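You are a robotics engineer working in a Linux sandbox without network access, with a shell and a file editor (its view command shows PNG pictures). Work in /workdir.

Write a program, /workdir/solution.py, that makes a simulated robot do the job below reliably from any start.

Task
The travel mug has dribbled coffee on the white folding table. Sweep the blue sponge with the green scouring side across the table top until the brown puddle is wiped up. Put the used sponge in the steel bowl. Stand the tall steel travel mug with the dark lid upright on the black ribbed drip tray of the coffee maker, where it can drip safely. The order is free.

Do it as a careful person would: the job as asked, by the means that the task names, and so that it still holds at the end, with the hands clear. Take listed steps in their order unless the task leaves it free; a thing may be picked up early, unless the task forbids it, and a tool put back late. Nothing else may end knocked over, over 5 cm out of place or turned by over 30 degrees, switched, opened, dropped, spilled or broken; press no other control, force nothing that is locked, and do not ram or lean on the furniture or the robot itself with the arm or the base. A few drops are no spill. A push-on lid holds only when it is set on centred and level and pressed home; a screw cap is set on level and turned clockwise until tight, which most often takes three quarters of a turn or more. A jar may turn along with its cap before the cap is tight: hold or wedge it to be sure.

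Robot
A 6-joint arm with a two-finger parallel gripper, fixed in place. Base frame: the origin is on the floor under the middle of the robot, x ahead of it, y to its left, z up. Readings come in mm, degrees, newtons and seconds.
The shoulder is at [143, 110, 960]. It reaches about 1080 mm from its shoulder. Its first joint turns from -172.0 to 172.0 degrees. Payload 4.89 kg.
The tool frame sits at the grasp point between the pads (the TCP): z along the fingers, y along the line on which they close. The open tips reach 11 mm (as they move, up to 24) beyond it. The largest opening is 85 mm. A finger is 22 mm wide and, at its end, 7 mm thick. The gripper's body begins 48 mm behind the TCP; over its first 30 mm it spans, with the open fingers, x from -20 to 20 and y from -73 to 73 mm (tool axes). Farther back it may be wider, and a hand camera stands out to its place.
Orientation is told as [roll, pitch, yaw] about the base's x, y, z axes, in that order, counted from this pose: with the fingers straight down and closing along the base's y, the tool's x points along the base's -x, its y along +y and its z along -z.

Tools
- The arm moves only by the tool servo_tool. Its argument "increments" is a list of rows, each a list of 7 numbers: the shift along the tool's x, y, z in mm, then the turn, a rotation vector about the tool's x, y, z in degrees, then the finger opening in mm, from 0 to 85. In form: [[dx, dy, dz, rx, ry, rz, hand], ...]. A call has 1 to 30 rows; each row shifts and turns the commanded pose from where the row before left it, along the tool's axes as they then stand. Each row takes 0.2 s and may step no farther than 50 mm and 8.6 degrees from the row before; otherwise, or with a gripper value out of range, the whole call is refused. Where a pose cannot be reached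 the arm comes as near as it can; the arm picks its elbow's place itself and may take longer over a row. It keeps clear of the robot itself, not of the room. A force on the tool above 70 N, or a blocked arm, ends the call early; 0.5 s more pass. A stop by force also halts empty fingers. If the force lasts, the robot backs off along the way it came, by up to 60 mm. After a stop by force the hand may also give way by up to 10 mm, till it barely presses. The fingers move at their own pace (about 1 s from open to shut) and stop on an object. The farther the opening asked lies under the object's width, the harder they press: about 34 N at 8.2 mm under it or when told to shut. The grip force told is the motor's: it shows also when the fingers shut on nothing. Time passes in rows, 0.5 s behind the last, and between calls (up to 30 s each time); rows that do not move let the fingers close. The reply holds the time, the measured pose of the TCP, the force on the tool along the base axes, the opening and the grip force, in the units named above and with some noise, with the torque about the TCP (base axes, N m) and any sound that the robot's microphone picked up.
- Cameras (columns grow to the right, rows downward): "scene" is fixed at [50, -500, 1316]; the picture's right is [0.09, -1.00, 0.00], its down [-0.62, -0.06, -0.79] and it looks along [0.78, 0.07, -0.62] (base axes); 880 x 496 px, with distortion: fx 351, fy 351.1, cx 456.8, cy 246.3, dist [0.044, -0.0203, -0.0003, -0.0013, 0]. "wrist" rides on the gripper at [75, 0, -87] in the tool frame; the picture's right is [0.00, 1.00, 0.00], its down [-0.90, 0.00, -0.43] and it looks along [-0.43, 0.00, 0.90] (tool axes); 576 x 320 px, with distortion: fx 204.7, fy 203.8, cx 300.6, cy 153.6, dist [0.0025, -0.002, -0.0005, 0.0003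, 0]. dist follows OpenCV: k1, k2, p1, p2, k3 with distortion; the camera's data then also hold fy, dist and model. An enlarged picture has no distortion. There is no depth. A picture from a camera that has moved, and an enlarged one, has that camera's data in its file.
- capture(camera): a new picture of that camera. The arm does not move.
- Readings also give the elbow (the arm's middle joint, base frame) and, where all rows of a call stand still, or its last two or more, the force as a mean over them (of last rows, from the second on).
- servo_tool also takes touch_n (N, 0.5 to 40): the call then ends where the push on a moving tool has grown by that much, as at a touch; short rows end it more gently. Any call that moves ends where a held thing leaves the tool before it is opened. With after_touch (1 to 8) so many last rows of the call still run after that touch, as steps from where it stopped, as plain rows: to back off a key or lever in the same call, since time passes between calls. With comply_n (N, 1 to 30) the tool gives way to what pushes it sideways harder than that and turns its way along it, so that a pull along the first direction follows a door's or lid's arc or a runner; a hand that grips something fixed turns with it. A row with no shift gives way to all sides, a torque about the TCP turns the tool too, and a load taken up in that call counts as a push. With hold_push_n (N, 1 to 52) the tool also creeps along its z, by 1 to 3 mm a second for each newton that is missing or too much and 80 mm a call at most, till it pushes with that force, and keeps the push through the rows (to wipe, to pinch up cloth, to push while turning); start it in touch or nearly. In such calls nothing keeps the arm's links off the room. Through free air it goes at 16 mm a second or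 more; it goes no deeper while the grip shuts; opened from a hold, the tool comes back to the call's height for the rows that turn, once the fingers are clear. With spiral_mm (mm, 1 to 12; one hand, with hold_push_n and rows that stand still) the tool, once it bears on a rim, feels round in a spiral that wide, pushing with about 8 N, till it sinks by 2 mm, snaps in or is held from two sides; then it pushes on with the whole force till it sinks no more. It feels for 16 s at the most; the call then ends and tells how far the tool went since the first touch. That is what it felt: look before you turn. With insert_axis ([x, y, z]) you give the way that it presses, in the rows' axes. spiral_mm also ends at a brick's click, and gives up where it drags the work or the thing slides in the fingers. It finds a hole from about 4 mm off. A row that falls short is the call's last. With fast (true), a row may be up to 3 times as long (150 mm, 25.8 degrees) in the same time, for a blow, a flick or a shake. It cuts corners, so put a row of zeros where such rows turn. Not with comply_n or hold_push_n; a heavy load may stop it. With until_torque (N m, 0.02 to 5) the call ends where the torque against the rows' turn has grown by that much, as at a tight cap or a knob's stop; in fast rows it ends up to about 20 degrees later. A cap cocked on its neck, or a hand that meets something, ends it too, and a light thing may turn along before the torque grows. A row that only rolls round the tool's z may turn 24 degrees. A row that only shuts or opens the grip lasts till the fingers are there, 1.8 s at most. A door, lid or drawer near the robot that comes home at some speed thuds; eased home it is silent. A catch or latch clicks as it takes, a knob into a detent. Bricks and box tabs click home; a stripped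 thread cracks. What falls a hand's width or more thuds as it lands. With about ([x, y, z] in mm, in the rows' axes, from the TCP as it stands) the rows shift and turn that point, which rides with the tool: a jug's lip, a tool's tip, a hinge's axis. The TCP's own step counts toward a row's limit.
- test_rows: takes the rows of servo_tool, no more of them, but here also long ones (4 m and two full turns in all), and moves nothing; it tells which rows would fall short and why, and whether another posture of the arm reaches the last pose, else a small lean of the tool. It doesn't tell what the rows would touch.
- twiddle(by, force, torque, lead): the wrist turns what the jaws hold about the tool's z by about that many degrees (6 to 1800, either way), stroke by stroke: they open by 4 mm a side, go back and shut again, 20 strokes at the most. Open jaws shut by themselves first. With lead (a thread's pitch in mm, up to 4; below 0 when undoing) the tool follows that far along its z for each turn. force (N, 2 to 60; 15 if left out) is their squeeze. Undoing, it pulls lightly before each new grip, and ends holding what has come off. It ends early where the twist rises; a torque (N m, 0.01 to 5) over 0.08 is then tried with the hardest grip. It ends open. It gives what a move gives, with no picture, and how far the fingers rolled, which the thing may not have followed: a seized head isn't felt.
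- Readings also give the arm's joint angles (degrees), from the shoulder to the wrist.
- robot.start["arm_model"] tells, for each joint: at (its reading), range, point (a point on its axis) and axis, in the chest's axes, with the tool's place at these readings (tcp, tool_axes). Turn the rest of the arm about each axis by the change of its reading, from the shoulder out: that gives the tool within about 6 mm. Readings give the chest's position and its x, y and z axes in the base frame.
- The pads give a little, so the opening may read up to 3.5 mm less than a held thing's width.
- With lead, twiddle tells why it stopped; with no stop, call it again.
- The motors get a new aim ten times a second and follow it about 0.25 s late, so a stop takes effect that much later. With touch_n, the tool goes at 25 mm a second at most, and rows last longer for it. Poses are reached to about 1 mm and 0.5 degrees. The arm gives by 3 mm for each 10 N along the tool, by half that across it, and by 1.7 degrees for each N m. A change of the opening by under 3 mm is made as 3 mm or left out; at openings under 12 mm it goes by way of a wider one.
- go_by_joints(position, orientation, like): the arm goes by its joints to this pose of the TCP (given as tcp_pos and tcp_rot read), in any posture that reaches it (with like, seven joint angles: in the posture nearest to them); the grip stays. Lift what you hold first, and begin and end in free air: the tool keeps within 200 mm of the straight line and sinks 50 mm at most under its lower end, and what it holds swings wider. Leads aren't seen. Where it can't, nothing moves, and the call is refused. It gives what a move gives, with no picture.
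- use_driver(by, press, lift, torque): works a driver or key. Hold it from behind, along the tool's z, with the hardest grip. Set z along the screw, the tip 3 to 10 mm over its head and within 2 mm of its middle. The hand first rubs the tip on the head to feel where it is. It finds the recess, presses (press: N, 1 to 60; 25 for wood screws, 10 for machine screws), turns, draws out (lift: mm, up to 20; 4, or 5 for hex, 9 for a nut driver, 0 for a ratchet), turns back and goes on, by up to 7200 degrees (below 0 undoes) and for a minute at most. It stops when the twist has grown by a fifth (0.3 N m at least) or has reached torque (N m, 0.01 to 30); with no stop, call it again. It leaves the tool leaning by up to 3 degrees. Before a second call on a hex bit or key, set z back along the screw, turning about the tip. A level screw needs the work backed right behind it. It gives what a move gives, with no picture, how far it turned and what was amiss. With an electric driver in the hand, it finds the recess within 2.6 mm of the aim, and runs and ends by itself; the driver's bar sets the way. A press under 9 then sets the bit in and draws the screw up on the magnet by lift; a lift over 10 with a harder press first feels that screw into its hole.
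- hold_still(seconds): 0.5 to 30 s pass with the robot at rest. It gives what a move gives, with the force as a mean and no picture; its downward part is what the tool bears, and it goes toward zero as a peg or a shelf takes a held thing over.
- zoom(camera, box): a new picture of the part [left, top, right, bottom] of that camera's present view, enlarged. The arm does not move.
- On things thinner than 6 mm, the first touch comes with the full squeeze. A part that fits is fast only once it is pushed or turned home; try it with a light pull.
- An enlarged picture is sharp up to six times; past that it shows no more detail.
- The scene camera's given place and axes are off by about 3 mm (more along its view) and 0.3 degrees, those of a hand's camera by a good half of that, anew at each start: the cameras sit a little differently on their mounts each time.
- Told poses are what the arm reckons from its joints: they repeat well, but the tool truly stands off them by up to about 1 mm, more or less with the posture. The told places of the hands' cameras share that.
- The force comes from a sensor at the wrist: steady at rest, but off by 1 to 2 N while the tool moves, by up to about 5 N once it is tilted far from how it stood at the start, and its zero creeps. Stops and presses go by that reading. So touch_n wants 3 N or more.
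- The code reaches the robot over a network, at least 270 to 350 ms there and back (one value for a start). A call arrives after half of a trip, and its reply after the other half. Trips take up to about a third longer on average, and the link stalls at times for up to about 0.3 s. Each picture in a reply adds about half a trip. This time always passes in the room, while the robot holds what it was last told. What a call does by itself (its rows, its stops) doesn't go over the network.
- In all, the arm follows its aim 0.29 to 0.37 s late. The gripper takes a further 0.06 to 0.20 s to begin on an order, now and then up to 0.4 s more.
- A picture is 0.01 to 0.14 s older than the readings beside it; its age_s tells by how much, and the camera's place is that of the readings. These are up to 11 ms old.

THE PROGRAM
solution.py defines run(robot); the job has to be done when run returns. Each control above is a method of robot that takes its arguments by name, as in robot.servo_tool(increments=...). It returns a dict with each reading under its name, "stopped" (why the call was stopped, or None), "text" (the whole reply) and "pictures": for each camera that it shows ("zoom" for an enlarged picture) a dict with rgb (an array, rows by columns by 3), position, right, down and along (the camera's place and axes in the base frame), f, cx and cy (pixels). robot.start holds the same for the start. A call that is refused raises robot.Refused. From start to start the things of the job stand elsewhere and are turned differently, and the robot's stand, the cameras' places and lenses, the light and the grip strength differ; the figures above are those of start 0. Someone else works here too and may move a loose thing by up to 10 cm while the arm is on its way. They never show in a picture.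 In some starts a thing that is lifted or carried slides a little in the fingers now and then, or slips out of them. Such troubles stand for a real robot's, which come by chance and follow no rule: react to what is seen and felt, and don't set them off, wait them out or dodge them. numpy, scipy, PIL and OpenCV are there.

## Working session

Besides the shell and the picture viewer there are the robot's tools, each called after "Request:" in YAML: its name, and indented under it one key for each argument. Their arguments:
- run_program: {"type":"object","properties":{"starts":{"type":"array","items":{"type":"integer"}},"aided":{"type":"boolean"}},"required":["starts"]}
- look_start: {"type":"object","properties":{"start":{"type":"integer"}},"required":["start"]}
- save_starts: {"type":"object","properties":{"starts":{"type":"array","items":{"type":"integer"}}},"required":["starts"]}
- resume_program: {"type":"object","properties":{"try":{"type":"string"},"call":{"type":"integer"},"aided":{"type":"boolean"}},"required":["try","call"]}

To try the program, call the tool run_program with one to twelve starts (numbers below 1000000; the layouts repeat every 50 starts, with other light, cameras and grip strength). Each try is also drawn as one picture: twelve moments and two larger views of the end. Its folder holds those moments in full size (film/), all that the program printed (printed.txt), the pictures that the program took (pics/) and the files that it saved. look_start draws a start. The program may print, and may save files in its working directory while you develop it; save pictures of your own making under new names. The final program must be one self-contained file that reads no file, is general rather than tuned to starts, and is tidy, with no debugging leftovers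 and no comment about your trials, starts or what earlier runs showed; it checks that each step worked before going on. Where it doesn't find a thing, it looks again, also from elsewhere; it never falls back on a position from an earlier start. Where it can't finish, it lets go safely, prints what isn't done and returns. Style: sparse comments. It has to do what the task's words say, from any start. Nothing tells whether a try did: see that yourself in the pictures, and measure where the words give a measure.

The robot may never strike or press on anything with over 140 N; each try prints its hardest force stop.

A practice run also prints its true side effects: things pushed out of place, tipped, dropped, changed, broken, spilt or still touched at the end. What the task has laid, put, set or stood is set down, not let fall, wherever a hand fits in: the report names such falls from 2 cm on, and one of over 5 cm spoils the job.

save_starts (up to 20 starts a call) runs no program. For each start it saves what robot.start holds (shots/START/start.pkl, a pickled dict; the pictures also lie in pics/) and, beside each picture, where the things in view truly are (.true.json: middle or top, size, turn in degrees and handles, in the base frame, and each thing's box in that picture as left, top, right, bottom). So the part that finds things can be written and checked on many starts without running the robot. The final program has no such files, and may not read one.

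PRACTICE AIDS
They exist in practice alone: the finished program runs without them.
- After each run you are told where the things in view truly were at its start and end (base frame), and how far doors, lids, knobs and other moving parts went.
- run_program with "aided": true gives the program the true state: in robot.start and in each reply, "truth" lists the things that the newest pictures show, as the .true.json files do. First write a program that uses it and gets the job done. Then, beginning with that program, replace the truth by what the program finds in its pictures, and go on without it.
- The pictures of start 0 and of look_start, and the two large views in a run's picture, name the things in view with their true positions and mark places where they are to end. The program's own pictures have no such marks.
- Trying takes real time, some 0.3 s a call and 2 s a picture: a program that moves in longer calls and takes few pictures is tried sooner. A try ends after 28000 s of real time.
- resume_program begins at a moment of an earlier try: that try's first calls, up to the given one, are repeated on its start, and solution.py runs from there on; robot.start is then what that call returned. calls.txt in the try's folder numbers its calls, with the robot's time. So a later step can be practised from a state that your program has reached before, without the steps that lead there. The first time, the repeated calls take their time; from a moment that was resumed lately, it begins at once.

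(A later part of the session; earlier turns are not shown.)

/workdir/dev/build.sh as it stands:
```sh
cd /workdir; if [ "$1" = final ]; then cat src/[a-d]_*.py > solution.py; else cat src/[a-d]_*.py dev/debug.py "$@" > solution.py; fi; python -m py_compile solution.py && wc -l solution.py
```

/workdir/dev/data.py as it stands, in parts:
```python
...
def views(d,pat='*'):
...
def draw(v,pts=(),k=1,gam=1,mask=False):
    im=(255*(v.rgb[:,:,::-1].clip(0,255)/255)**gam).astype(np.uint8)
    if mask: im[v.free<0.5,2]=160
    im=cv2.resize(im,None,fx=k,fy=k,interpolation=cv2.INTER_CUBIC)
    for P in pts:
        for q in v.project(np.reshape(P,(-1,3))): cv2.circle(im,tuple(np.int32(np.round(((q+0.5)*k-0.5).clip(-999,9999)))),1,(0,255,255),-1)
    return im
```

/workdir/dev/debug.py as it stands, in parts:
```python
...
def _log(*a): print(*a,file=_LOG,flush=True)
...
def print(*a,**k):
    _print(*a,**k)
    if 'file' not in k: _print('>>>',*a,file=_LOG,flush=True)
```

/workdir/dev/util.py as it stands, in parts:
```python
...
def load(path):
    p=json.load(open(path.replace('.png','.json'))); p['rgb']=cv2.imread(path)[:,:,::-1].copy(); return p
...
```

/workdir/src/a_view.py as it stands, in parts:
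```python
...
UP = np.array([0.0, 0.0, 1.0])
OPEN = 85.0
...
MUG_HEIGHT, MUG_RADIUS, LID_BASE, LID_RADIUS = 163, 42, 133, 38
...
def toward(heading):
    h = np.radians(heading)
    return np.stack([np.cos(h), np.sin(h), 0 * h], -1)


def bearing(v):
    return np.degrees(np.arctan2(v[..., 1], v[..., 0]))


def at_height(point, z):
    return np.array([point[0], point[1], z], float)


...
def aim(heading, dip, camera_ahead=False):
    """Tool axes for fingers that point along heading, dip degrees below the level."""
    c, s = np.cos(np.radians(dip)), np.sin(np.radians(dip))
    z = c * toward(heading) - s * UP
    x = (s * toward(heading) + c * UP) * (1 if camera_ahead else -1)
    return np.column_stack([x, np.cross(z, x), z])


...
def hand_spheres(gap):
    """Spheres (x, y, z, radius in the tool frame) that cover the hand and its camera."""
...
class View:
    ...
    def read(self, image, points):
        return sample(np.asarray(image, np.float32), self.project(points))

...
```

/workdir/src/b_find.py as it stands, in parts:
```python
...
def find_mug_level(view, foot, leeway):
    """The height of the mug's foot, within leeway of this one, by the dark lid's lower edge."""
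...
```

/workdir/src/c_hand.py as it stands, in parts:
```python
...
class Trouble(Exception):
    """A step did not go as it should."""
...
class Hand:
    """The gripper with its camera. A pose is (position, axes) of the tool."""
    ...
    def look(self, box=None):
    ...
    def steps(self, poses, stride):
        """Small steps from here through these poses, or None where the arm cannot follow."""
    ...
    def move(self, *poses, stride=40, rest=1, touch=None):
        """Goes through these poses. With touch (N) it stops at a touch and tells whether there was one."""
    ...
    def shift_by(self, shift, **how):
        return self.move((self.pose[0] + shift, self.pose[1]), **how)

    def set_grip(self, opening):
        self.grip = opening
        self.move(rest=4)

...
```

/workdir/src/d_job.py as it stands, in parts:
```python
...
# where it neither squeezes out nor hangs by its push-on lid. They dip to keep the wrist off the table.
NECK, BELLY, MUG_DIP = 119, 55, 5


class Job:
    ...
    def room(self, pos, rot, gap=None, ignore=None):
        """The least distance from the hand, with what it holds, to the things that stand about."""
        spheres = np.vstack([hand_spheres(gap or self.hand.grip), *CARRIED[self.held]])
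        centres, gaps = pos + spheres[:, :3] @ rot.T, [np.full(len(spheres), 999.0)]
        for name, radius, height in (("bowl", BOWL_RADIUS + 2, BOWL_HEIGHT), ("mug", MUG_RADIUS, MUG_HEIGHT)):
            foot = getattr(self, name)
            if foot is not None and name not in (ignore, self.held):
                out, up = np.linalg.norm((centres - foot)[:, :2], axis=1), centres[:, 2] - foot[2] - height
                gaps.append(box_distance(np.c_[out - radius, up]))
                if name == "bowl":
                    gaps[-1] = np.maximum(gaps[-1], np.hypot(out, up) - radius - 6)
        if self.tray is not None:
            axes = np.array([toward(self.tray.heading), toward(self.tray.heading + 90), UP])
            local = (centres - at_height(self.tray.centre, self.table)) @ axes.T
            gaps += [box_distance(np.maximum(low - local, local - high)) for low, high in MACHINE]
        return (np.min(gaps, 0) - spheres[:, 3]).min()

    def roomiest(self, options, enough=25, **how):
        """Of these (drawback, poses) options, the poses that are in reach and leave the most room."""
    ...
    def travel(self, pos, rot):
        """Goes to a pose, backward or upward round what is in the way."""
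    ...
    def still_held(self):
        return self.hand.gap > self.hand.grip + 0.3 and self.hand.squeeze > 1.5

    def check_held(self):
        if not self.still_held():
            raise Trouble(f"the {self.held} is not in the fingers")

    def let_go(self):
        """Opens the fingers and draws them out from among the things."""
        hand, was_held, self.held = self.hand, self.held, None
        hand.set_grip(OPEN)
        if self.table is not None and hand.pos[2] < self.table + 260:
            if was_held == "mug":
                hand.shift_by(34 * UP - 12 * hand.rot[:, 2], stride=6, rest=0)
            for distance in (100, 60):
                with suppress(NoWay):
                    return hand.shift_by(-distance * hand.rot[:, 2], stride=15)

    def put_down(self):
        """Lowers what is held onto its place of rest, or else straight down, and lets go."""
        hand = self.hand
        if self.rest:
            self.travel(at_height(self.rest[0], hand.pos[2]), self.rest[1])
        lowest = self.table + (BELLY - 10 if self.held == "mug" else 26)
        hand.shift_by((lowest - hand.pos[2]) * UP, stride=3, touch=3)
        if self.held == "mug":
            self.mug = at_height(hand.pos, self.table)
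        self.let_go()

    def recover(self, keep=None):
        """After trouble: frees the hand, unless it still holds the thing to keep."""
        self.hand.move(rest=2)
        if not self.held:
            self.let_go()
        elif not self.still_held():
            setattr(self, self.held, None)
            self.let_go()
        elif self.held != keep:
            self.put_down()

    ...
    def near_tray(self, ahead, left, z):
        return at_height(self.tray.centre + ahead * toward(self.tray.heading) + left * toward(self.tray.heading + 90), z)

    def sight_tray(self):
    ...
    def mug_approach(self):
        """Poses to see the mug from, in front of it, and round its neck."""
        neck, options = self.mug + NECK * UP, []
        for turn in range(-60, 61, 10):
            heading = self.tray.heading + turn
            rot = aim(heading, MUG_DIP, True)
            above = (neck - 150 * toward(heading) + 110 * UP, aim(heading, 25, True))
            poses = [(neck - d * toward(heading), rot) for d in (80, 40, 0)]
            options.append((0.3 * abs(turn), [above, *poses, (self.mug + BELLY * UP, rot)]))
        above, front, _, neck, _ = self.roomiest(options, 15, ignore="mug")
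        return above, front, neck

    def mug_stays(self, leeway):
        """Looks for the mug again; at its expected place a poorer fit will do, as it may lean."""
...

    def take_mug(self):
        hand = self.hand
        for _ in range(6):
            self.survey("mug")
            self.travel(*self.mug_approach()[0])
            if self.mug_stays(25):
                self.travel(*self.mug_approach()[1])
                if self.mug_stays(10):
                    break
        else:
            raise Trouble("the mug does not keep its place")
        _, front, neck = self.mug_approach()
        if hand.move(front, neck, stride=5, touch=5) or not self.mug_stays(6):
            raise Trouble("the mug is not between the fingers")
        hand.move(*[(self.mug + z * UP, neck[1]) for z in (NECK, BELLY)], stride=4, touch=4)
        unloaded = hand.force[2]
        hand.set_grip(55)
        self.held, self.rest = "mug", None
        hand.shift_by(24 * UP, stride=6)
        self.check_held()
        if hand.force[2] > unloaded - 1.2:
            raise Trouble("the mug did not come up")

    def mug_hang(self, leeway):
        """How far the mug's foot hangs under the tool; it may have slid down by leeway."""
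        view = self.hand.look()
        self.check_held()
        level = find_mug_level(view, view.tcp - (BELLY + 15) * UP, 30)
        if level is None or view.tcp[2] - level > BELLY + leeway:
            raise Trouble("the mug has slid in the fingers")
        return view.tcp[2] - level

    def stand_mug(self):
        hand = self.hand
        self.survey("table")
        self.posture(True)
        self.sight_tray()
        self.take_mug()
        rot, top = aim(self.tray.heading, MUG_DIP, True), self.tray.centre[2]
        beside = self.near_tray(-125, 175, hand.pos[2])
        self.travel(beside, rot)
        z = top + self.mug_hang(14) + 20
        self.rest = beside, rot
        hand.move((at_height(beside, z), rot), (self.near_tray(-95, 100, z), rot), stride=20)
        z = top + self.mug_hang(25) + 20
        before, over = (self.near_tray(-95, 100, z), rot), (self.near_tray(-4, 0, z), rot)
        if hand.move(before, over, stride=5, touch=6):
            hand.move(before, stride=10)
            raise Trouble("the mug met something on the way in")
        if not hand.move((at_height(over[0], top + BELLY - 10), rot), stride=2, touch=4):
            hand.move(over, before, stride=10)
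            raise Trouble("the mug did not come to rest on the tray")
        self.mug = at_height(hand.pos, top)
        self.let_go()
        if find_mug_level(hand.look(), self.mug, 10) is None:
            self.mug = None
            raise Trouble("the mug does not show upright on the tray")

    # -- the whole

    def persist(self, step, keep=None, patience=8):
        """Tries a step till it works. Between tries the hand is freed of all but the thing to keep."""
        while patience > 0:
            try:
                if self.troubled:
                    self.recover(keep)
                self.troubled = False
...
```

```bash
cd /workdir; cp -r src src_v1; python - <<'E'
p='src/d_job.py'; s=open(p).read()
def rep(a,b):
    global s
    assert s.count(a)==1,a
    s=s.replace(a,b)
rep("hand_spheres(gap or self.hand.grip)","hand_spheres(gap or max(self.hand.grip, self.hand.gap))")
rep("        return self.hand.gap > self.hand.grip + 0.3 and self.hand.squeeze > 1.5\n","        return self.held is not None and self.hand.squeeze > 1.5\n")
rep("""        hand.set_grip(OPEN)
        if self.table is not None and hand.pos[2] < self.table + 260:
            if was_held == "mug":
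                hand.shift_by(34 * UP - 12 * hand.rot[:, 2], stride=6, rest=0)
""","""        hand.set_grip(OPEN)
        if was_held == "sponge":
            self.sponge = None
        elif was_held == "mug":
            self.mug = at_height(hand.pos, self.table)
            hand.shift_by(34 * UP - 12 * hand.rot[:, 2], stride=6, rest=0)
        if self.table is not None and hand.pos[2] < self.table + 260:
""")
rep("""        if self.held == "mug":
            self.mug = at_height(hand.pos, self.table)
        self.let_go()

    def recover""","""        self.let_go()

    def recover""")
rep("""        if not self.held:
            self.let_go()
        elif not self.still_held():
            setattr(self, self.held, None)
            self.let_go()
""","""        if not self.still_held():
            self.let_go()
""")
rep("""        return at_height(self.tray.centre + ahead * toward(self.tray.heading) + left * toward(self.tray.heading + 90), z)
""","""        centre, heading = self.tray
        return at_height(centre + ahead * toward(heading) + left * toward(heading + 90), z)
""")
rep("""        hand.move(*[(self.mug + z * UP, neck[1]) for z in (NECK, BELLY)], stride=4, touch=4)
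        unloaded = hand.force[2]
        hand.set_grip(55)
        self.held, self.rest = "mug", None
        hand.shift_by(24 * UP, stride=6)
        self.check_held()
        if hand.force[2] > unloaded - 1.2:
            raise Trouble("the mug did not come up")
""","""        for turn in (0, 9, -9, 18):
            rot = aim(bearing(neck[1][:, 2]) + turn, MUG_DIP, True)
            hand.move((self.mug + NECK * UP, rot), stride=4)
            if not hand.move((self.mug + BELLY * UP, rot), stride=4, touch=4):
                break
        hand.set_grip(55)
        self.held, self.rest = "mug", None
        hand.shift_by(24 * UP, stride=6)
        self.mug_hang(14)
""")
a=s.index("        beside = self.near_tray(-125, 175"); b=s.index("    # -- the whole")
s=s[:a]+'''        self.travel(self.near_tray(-90, 190, hand.pos[2]), rot)
        self.rest = hand.pose
        for leeway in (14, 25):
            z = top + self.mug_hang(leeway) + 20
            beside, over = (at_height(self.rest[0], z), rot), (self.near_tray(-4, 0, z), rot)
            hand.move(beside, stride=20)
        # Sideways, the pads keep the mug upright if it meets an edge.
        if hand.move(over, stride=5, touch=6):
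            hand.move(beside, stride=10)
            raise Trouble("the mug met something on the way in")
        foot = at_height(over[0], top)
        if not hand.move((foot + (BELLY - 10) * UP, rot), stride=2, touch=4):
            hand.move(over, beside, stride=10)
            raise Trouble("the mug did not come to rest on the tray")
        self.let_go()
        if find_mug_level(hand.look(), foot, 10) is None:
            self.mug = None
            raise Trouble("the mug does not show upright on the tray")

'''+s[b:]
open(p,'w').write(s)
E
cat > dev/mugonly.py <<'E'

Job.wipe=lambda s:None
Job.stow_sponge=lambda s:None
E
cat > dev/slip.py <<'E'

# emulated slip-outs: open the fingers for a moment at chosen places of the carry
_PLAN=None
_sm=Job.stand_mug
def _stand(s):
    global _PLAN
    if _PLAN is None:
        k=int(abs(s.sponge.foot[0])/7+abs(s.bowl[1])/5)%4
        _PLAN=[[('rise',.8),('in',146),('in',105)],[('in',175),('in',135),('in',60)],[('rise',.45),('in',155),('in',120)],[('low',.5),('in',140),('in',90)]][k]
        _log('PLAN',_PLAN); _S['job']=s
    _S['armed']=True
    return _sm(s)
Job.stand_mug=_stand
_rows=Hand.rows
def _slrows(h,steps):
    rows=_rows(h,steps); j=_S.get('job')
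    if not(j and j.held=='mug' and _PLAN and _S['armed'] and _tb.extract_stack()[-2].name=='move'): return rows
    d=steps[-1][0]-h.pose[0]; kind,at=_PLAN[0]; i=None
    left=np.array([(p-j.tray.centre)@toward(j.tray.heading+90) for p,_ in steps])
    if kind=='rise' and d[2]>60: i=int(at*(len(rows)-1))
    if kind=='low' and np.hypot(*d[:2])>60 and h.pos[2]<830: i=int(at*len(rows))
    if kind=='in' and left[0]>170 and left[-1]<10: i=int(np.argmin(abs(left-at)))
    if i is not None:
        for r in rows[i:i+2]: r[6]=85.0
        _log('SLIP',_PLAN.pop(0)); _S['armed']=False
    return rows
Hand.rows=_slrows
E
sh dev/build.sh dev/mugonly.py dev/slip.py
```

```text
1038 solution.py
```

Request:
run_program:
  starts: [51,53,54,55,56,58]
  aided: true

```text
start 51: the program ran to its end; ended at 300 s after 275 calls; force stops 0; side effects: travel mug tipped; sponge was laid on the spill, not wiped over it; picture: runs/020_start51/film.png
truly, at the start (base frame, mm): sponge middle [303.0, -504.0, 736.0]; steel bowl middle [891.0, -317.0, 760.0], turned -125.0 degrees; travel mug middle [658.0, -559.0, 806.0], turned 135.0 degrees; coffee maker drip tray top [393.0, -760.0, 820.0], turned -135.0 degrees; coffee maker lid middle [391.0, -758.0, 1128.0], turned to -0.0 degrees (shut 0.0, open 80.0); medium cup key middle [464.0, -830.0, 1146.0], slid to -0.0 (shut 0.0, open 2.0); small cup key middle [497.0, -797.0, 1146.0], slid to -0.0 (shut 0.0, open 2.0); pod coffee maker middle [398.0, -842.0, 971.0], turned -135.0 degrees; coffee pod middle [344.0, -745.0, 750.0], turned 172.0 degrees; coffee pod middle [394.0, -695.0, 750.0], turned 135.0 degrees; coffee pod middle [293.0, -795.0, 750.0], turned -151.0 degrees; coffee pod middle [243.0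, -846.0, 750.0], turned -114.0 degrees
truly, at the end (base frame, mm): sponge middle [303.0, -504.0, 736.0]; steel bowl middle [891.0, -317.0, 760.0], turned -125.0 degrees; travel mug middle [545.0, -715.0, 761.0], turned -132.0 degrees; coffee maker drip tray top [393.0, -760.0, 820.0], turned -135.0 degrees; coffee maker lid middle [391.0, -758.0, 1128.0], turned to -0.0 degrees (shut 0.0, open 80.0); small cup key middle [497.0, -797.0, 1146.0], slid to -0.0 (shut 0.0, open 2.0); medium cup key middle [464.0, -830.0, 1146.0], slid to -0.0 (shut 0.0, open 2.0); coffee pod middle [394.0, -695.0, 750.0], turned 135.0 degrees
truly, parts that move: coffee maker lid turns from 0 (shut) to 80 (open) degrees: -0 at the start, -0 to -0 on the way, -0 at the end; medium cup key slides from 0 (shut) to 2 (open) mm: -0 at the start, -0 to -0 on the way, -0 at the end; small cup key slides from 0 (shut) to 2 (open) mm: -0 at the start, -0 to -0 on the way, -0 at the end; microwave time dial turns from 0 (shut) to 270 (open) degrees: 0 at the start, 0 to 0 on the way, 0 at the end; pod drawer slides from 0 (shut) to 240 (open) mm: 0 at the start, 0 to 0 on the way, 0 at the end
Trouble: the mug has slid in the fingers
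Trouble: the mug did not come to rest on the tray
Trouble: not found: mug
Trouble: not found: mug
Not done: the mug is not on the drip tray

start 53: the program ran to its end; ended at 482 s after 401 calls; force stops 0; side effects: travel mug tipped; travel mug was dropped, not set down; sponge was laid on the spill, not wiped over it; picture: runs/020_start53/film.png
truly, at the start (base frame, mm): sponge middle [341.0, -352.0, 736.0]; steel bowl middle [798.0, -453.0, 760.0], turned 51.0 degrees; travel mug middle [622.0, -523.0, 806.0], turned 135.0 degrees; coffee maker drip tray top [357.0, -724.0, 820.0], turned -135.0 degrees; coffee maker lid middle [356.0, -723.0, 1128.0], turned to -0.0 degrees (shut 0.0, open 80.0); travel mug lid middle [622.0, -523.0, 874.0], turned 135.0 degrees
truly, at the end (base frame, mm): sponge middle [341.0, -352.0, 736.0]; steel bowl middle [798.0, -453.0, 760.0], turned 51.0 degrees; travel mug middle [641.0, -191.0, 761.0], turned -94.0 degrees; coffee maker drip tray top [357.0, -724.0, 820.0], turned -135.0 degrees; coffee maker lid middle [356.0, -723.0, 1128.0], turned to -0.0 degrees (shut 0.0, open 80.0); pod coffee maker middle [363.0, -807.0, 971.0], turned -135.0 degrees; coffee pod middle [358.0, -660.0, 750.0], turned 135.0 degrees; silicone trivet middle [580.0, -523.0, 723.0], turned 135.0 degrees
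truly, parts that move: coffee maker lid turns from 0 (shut) to 80 (open) degrees: -0 at the start, -0 to -0 on the way, -0 at the end; microwave time dial turns from 0 (shut) to 270 (open) degrees: 0 at the start, 0 to 0 on the way, 0 at the end; microwave start key slides from 0 (shut) to 2 (open) mm: -0 at the start, -0 to -0 on the way, -0 at the end; pod drawer slides from 0 (shut) to 240 (open) mm: 0 at the start, 0 to 0 on the way, 0 at the end
Trouble: stopped in row 15: the held thing left the tool; the commanded pose is now the measured one
Trouble: the mug has slid in the fingers
Trouble: the drip tray does not show from close by
Trouble: the arm fell short of a pose
Trouble: not found: mug
Trouble: not found: mug
Not done: the mug is not on the drip tray

start 54: the program ran to its end; ended at 290 s after 329 calls; force stops 0; side effects: travel mug tipped; travel mug was dropped, not set down; sponge was laid on the spill, not wiped over it; picture: runs/020_start54/film.png
truly, at the start (base frame, mm): sponge middle [421.0, -425.0, 736.0]; steel bowl middle [778.0, -222.0, 760.0], turned 129.0 degrees; travel mug middle [622.0, -523.0, 806.0], turned 135.0 degrees; coffee maker drip tray top [357.0, -724.0, 820.0], turned -135.0 degrees; coffee maker lid middle [356.0, -723.0, 1128.0], turned to -0.0 degrees (shut 0.0, open 80.0); small cup key middle [462.0, -762.0, 1146.0], slid to -0.0 (shut 0.0, open 2.0); medium cup key middle [428.0, -795.0, 1146.0], slid to -0.0 (shut 0.0, open 2.0); pod coffee maker middle [363.0, -807.0, 971.0], turned -135.0 degrees; large cup key middle [395.0, -828.0, 1146.0], slid to -0.0 (shut 0.0, open 2.0); travel mug lid middle [622.0, -523.0, 874.0], turned 135.0 degrees; coffee maker power key middle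 [506.0, -795.0, 1146.0], slid to -0.0 (shut 0.0, open 2.0); coffee pod middle [308.0, -710.0, 750.0], turned 172.0 degrees; coffee pod middle [258.0, -760.0, 750.0], turned -151.0 degrees; silicone trivet middle [580.0, -523.0, 723.0], turned 135.0 degrees
truly, at the end (base frame, mm): sponge middle [421.0, -425.0, 736.0]; steel bowl middle [778.0, -222.0, 760.0], turned 129.0 degrees; travel mug middle [532.0, -676.0, 761.0], turned -133.0 degrees; coffee maker drip tray top [357.0, -724.0, 820.0], turned -135.0 degrees; coffee maker lid middle [356.0, -723.0, 1128.0], turned to -0.0 degrees (shut 0.0, open 80.0); small cup key middle [462.0, -762.0, 1146.0], slid to -0.0 (shut 0.0, open 2.0); medium cup key middle [428.0, -795.0, 1146.0], slid to -0.0 (shut 0.0, open 2.0); coffee maker power key middle [506.0, -795.0, 1146.0], slid to -0.0 (shut 0.0, open 2.0); pod coffee maker middle [363.0, -807.0, 971.0], turned -135.0 degrees; coffee pod middle [358.0, -660.0, 750.0], turned 135.0 degrees; large cup key middle [395.0, -828.0, 1146.0], slid to -0.0 (shut 0.0, open 2.0); silicone trivet middle [580.0, -524.0, 723.0], turned 136.0 degrees
truly, parts that move: coffee maker lid turns from 0 (shut) to 80 (open) degrees: -0 at the start, -0 to -0 on the way, -0 at the end; small cup key slides from 0 (shut) to 2 (open) mm: -0 at the start, -0 to -0 on the way, -0 at the end; medium cup key slides from 0 (shut) to 2 (open) mm: -0 at the start, -0 to -0 on the way, -0 at the end; large cup key slides from 0 (shut) to 2 (open) mm: -0 at the start, -0 to -0 on the way, -0 at the end; coffee maker power key slides from 0 (shut) to 2 (open) mm: -0 at the start, -0 to -0 on the way, -0 at the end; microwave time dial turns from 0 (shut) to 270 (open) degrees: 0 at the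 start, 0 to 0 on the way, 0 at the end; microwave start key slides from 0 (shut) to 2 (open) mm: -0 at the start, -0 to -0 on the way, -0 at the end; pod drawer slides from 0 (shut) to 240 (open) mm: 0 at the start, 0 to 0 on the way, 0 at the end
Trouble: the mug is not in the fingers
Trouble: not found: mug
Trouble: not found: mug
Trouble: not found: mug
Not done: the mug is not on the drip tray

start 55: the program ran to its end; ended at 235 s after 132 calls; force stops 0; side effects: sponge was laid on the spill, not wiped over it; picture: runs/020_start55/film.png
truly, at the start (base frame, mm): sponge middle [349.0, -474.0, 736.0]; steel bowl middle [931.0, -289.0, 760.0], turned -157.0 degrees; travel mug middle [693.0, -523.0, 806.0], turned 135.0 degrees; coffee maker drip tray top [428.0, -724.0, 820.0], turned -135.0 degrees; coffee maker lid middle [426.0, -723.0, 1128.0], turned to -0.0 degrees (shut 0.0, open 80.0)
truly, at the end (base frame, mm): sponge middle [349.0, -474.0, 736.0]; steel bowl middle [931.0, -289.0, 760.0], turned -157.0 degrees; travel mug middle [426.0, -721.0, 900.0], turned 166.0 degrees; coffee maker drip tray top [428.0, -724.0, 820.0], turned -135.0 degrees; travel mug lid middle [426.0, -721.0, 968.0], turned 166.0 degrees; coffee maker lid middle [426.0, -723.0, 1128.0], turned to -0.0 degrees (shut 0.0, open 80.0); small cup key middle [532.0, -762.0, 1146.0], slid to -0.0 (shut 0.0, open 2.0); coffee pod middle [429.0, -660.0, 750.0], turned 135.0 degrees; pod coffee maker middle [433.0, -807.0, 971.0], turned -135.0 degrees; medium cup key middle [499.0, -795.0, 1146.0], slid to -0.0 (shut 0.0, open 2.0); coffee pod middle [379.0, -710.0, 750.0], turned 172.0 degrees; silicone trivet middle [650.0, -523.0, 723.0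], turned 135.0 degrees; coffee pod middle [329.0, -760.0, 750.0], turned -151.0 degrees
truly, parts that move: coffee maker lid turns from 0 (shut) to 80 (open) degrees: -0 at the start, -0 to -0 on the way, -0 at the end; pod drawer slides from 0 (shut) to 240 (open) mm: 0 at the start, 0 to 0 on the way, 0 at the end; small cup key slides from 0 (shut) to 2 (open) mm: -0 at the start, -0 to -0 on the way, -0 at the end; medium cup key slides from 0 (shut) to 2 (open) mm: -0 at the start, -0 to -0 on the way, -0 at the end
Trouble: the mug has slid in the fingers
Trouble: the mug met something on the way in
Done.

start 56: the program ran to its end; ended at 311 s after 274 calls; force stops 0; side effects: travel mug tipped; travel mug was dropped, not set down; sponge was laid on the spill, not wiped over it; picture: runs/020_start56/film.png
truly, at the start (base frame, mm): sponge middle [300.0, -475.0, 736.0]; steel bowl middle [787.0, -254.0, 760.0], turned 122.0 degrees; travel mug middle [622.0, -523.0, 806.0], turned 135.0 degrees; coffee maker drip tray top [357.0, -724.0, 820.0], turned -135.0 degrees; coffee maker lid middle [356.0, -723.0, 1128.0], turned to -0.0 degrees (shut 0.0, open 80.0); pod coffee maker middle [363.0, -807.0, 971.0], turned -135.0 degrees; coffee pod middle [308.0, -710.0, 750.0], turned 172.0 degrees; coffee pod middle [258.0, -760.0, 750.0], turned -151.0 degrees; coffee pod middle [358.0, -660.0, 750.0], turned 135.0 degrees; coffee pod middle [208.0, -810.0, 750.0], turned -114.0 degrees; coffee maker water tank middle [343.0, -913.0, 932.0], turned -135.0 degrees; pod drawer middle [343.0, -795.0, 735.0], slid to 0.0 (shut 0.0, open 240.0); pod drawer stand middle [371.0, -824.0, 759.0], turned -135.0 degrees; can of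 dog food chicken middle [189.0, -1035.0, 970.0], turned -113.0 degrees
truly, at the end (base frame, mm): sponge middle [298.0, -468.0, 736.0]; steel bowl middle [787.0, -254.0, 760.0], turned 122.0 degrees; coffee maker drip tray top [357.0, -724.0, 820.0], turned -135.0 degrees; coffee maker lid middle [356.0, -723.0, 1128.0], turned to -0.0 degrees (shut 0.0, open 80.0); pod coffee maker middle [363.0, -807.0, 971.0], turned -135.0 degrees; coffee pod middle [359.0, -660.0, 750.0], turned 135.0 degrees; silicone trivet middle [580.0, -523.0, 723.0], turned 135.0 degrees
truly, parts that move: coffee maker lid turns from 0 (shut) to 80 (open) degrees: -0 at the start, -0 to -0 on the way, -0 at the end; pod drawer slides from 0 (shut) to 240 (open) mm: 0 at the start, 0 to 0 on the way, 0 at the end; microwave time dial turns from 0 (shut) to 270 (open) degrees: 0 at the start, 0 to 0 on the way, 0 at the end; microwave start key slides from 0 (shut) to 2 (open) mm: -0 at the start, -0 to -0 on the way, -0 at the end
Trouble: the mug met something on the way in
Trouble: the mug has slid in the fingers
Trouble: not found: mug
Trouble: not found: mug
Not done: the mug is not on the drip tray

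start 58: the program ran to its end; ended at 304 s after 167 calls; force stops 0; side effects: sponge was laid on the spill, not wiped over it; picture: runs/020_start58/film.png
truly, at the start (base frame, mm): sponge middle [229.0, -544.0, 736.0]; steel bowl middle [758.0, -242.0, 760.0], turned 152.0 degrees; travel mug middle [658.0, -559.0, 806.0], turned 135.0 degrees; coffee maker drip tray top [393.0, -760.0, 820.0], turned -135.0 degrees
truly, at the end (base frame, mm): sponge middle [229.0, -544.0, 736.0]; steel bowl middle [758.0, -242.0, 760.0], turned 152.0 degrees; travel mug middle [393.0, -759.0, 900.0], turned -163.0 degrees; coffee maker drip tray top [393.0, -760.0, 820.0], turned -135.0 degrees; travel mug lid middle [393.0, -759.0, 968.0], turned -163.0 degrees; coffee maker lid middle [391.0, -758.0, 1128.0], turned to -0.0 degrees (shut 0.0, open 80.0); small cup key middle [497.0, -797.0, 1146.0], slid to -0.0 (shut 0.0, open 2.0); coffee pod middle [394.0, -695.0, 750.0], turned 135.0 degrees; medium cup key middle [464.0, -830.0, 1146.0], slid to -0.0 (shut 0.0, open 2.0); pod coffee maker middle [398.0, -842.0, 971.0], turned -135.0 degrees; silicone trivet middle [615.0, -559.0, 723.0], turned 135.0 degrees; coffee pod middle [344.0, -745.0, 750.0], turned 172.0 degrees
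truly, parts that move: pod drawer slides from 0 (shut) to 240 (open) mm: 0 at the start, 0 to 0 on the way, 0 at the end; coffee maker lid turns from 0 (shut) to 80 (open) degrees: -0 at the start, -0 to -0 on the way, -0 at the end; small cup key slides from 0 (shut) to 2 (open) mm: -0 at the start, -0 to -0 on the way, -0 at the end; medium cup key slides from 0 (shut) to 2 (open) mm: -0 at the start, -0 to -0 on the way, -0 at the end
Trouble: the mug is not in the fingers
Trouble: stopped in row 2: the held thing left the tool; the commanded pose is now the measured one
Trouble: the mug met something on the way in
Trouble: the mug met something on the way in
Done.
```

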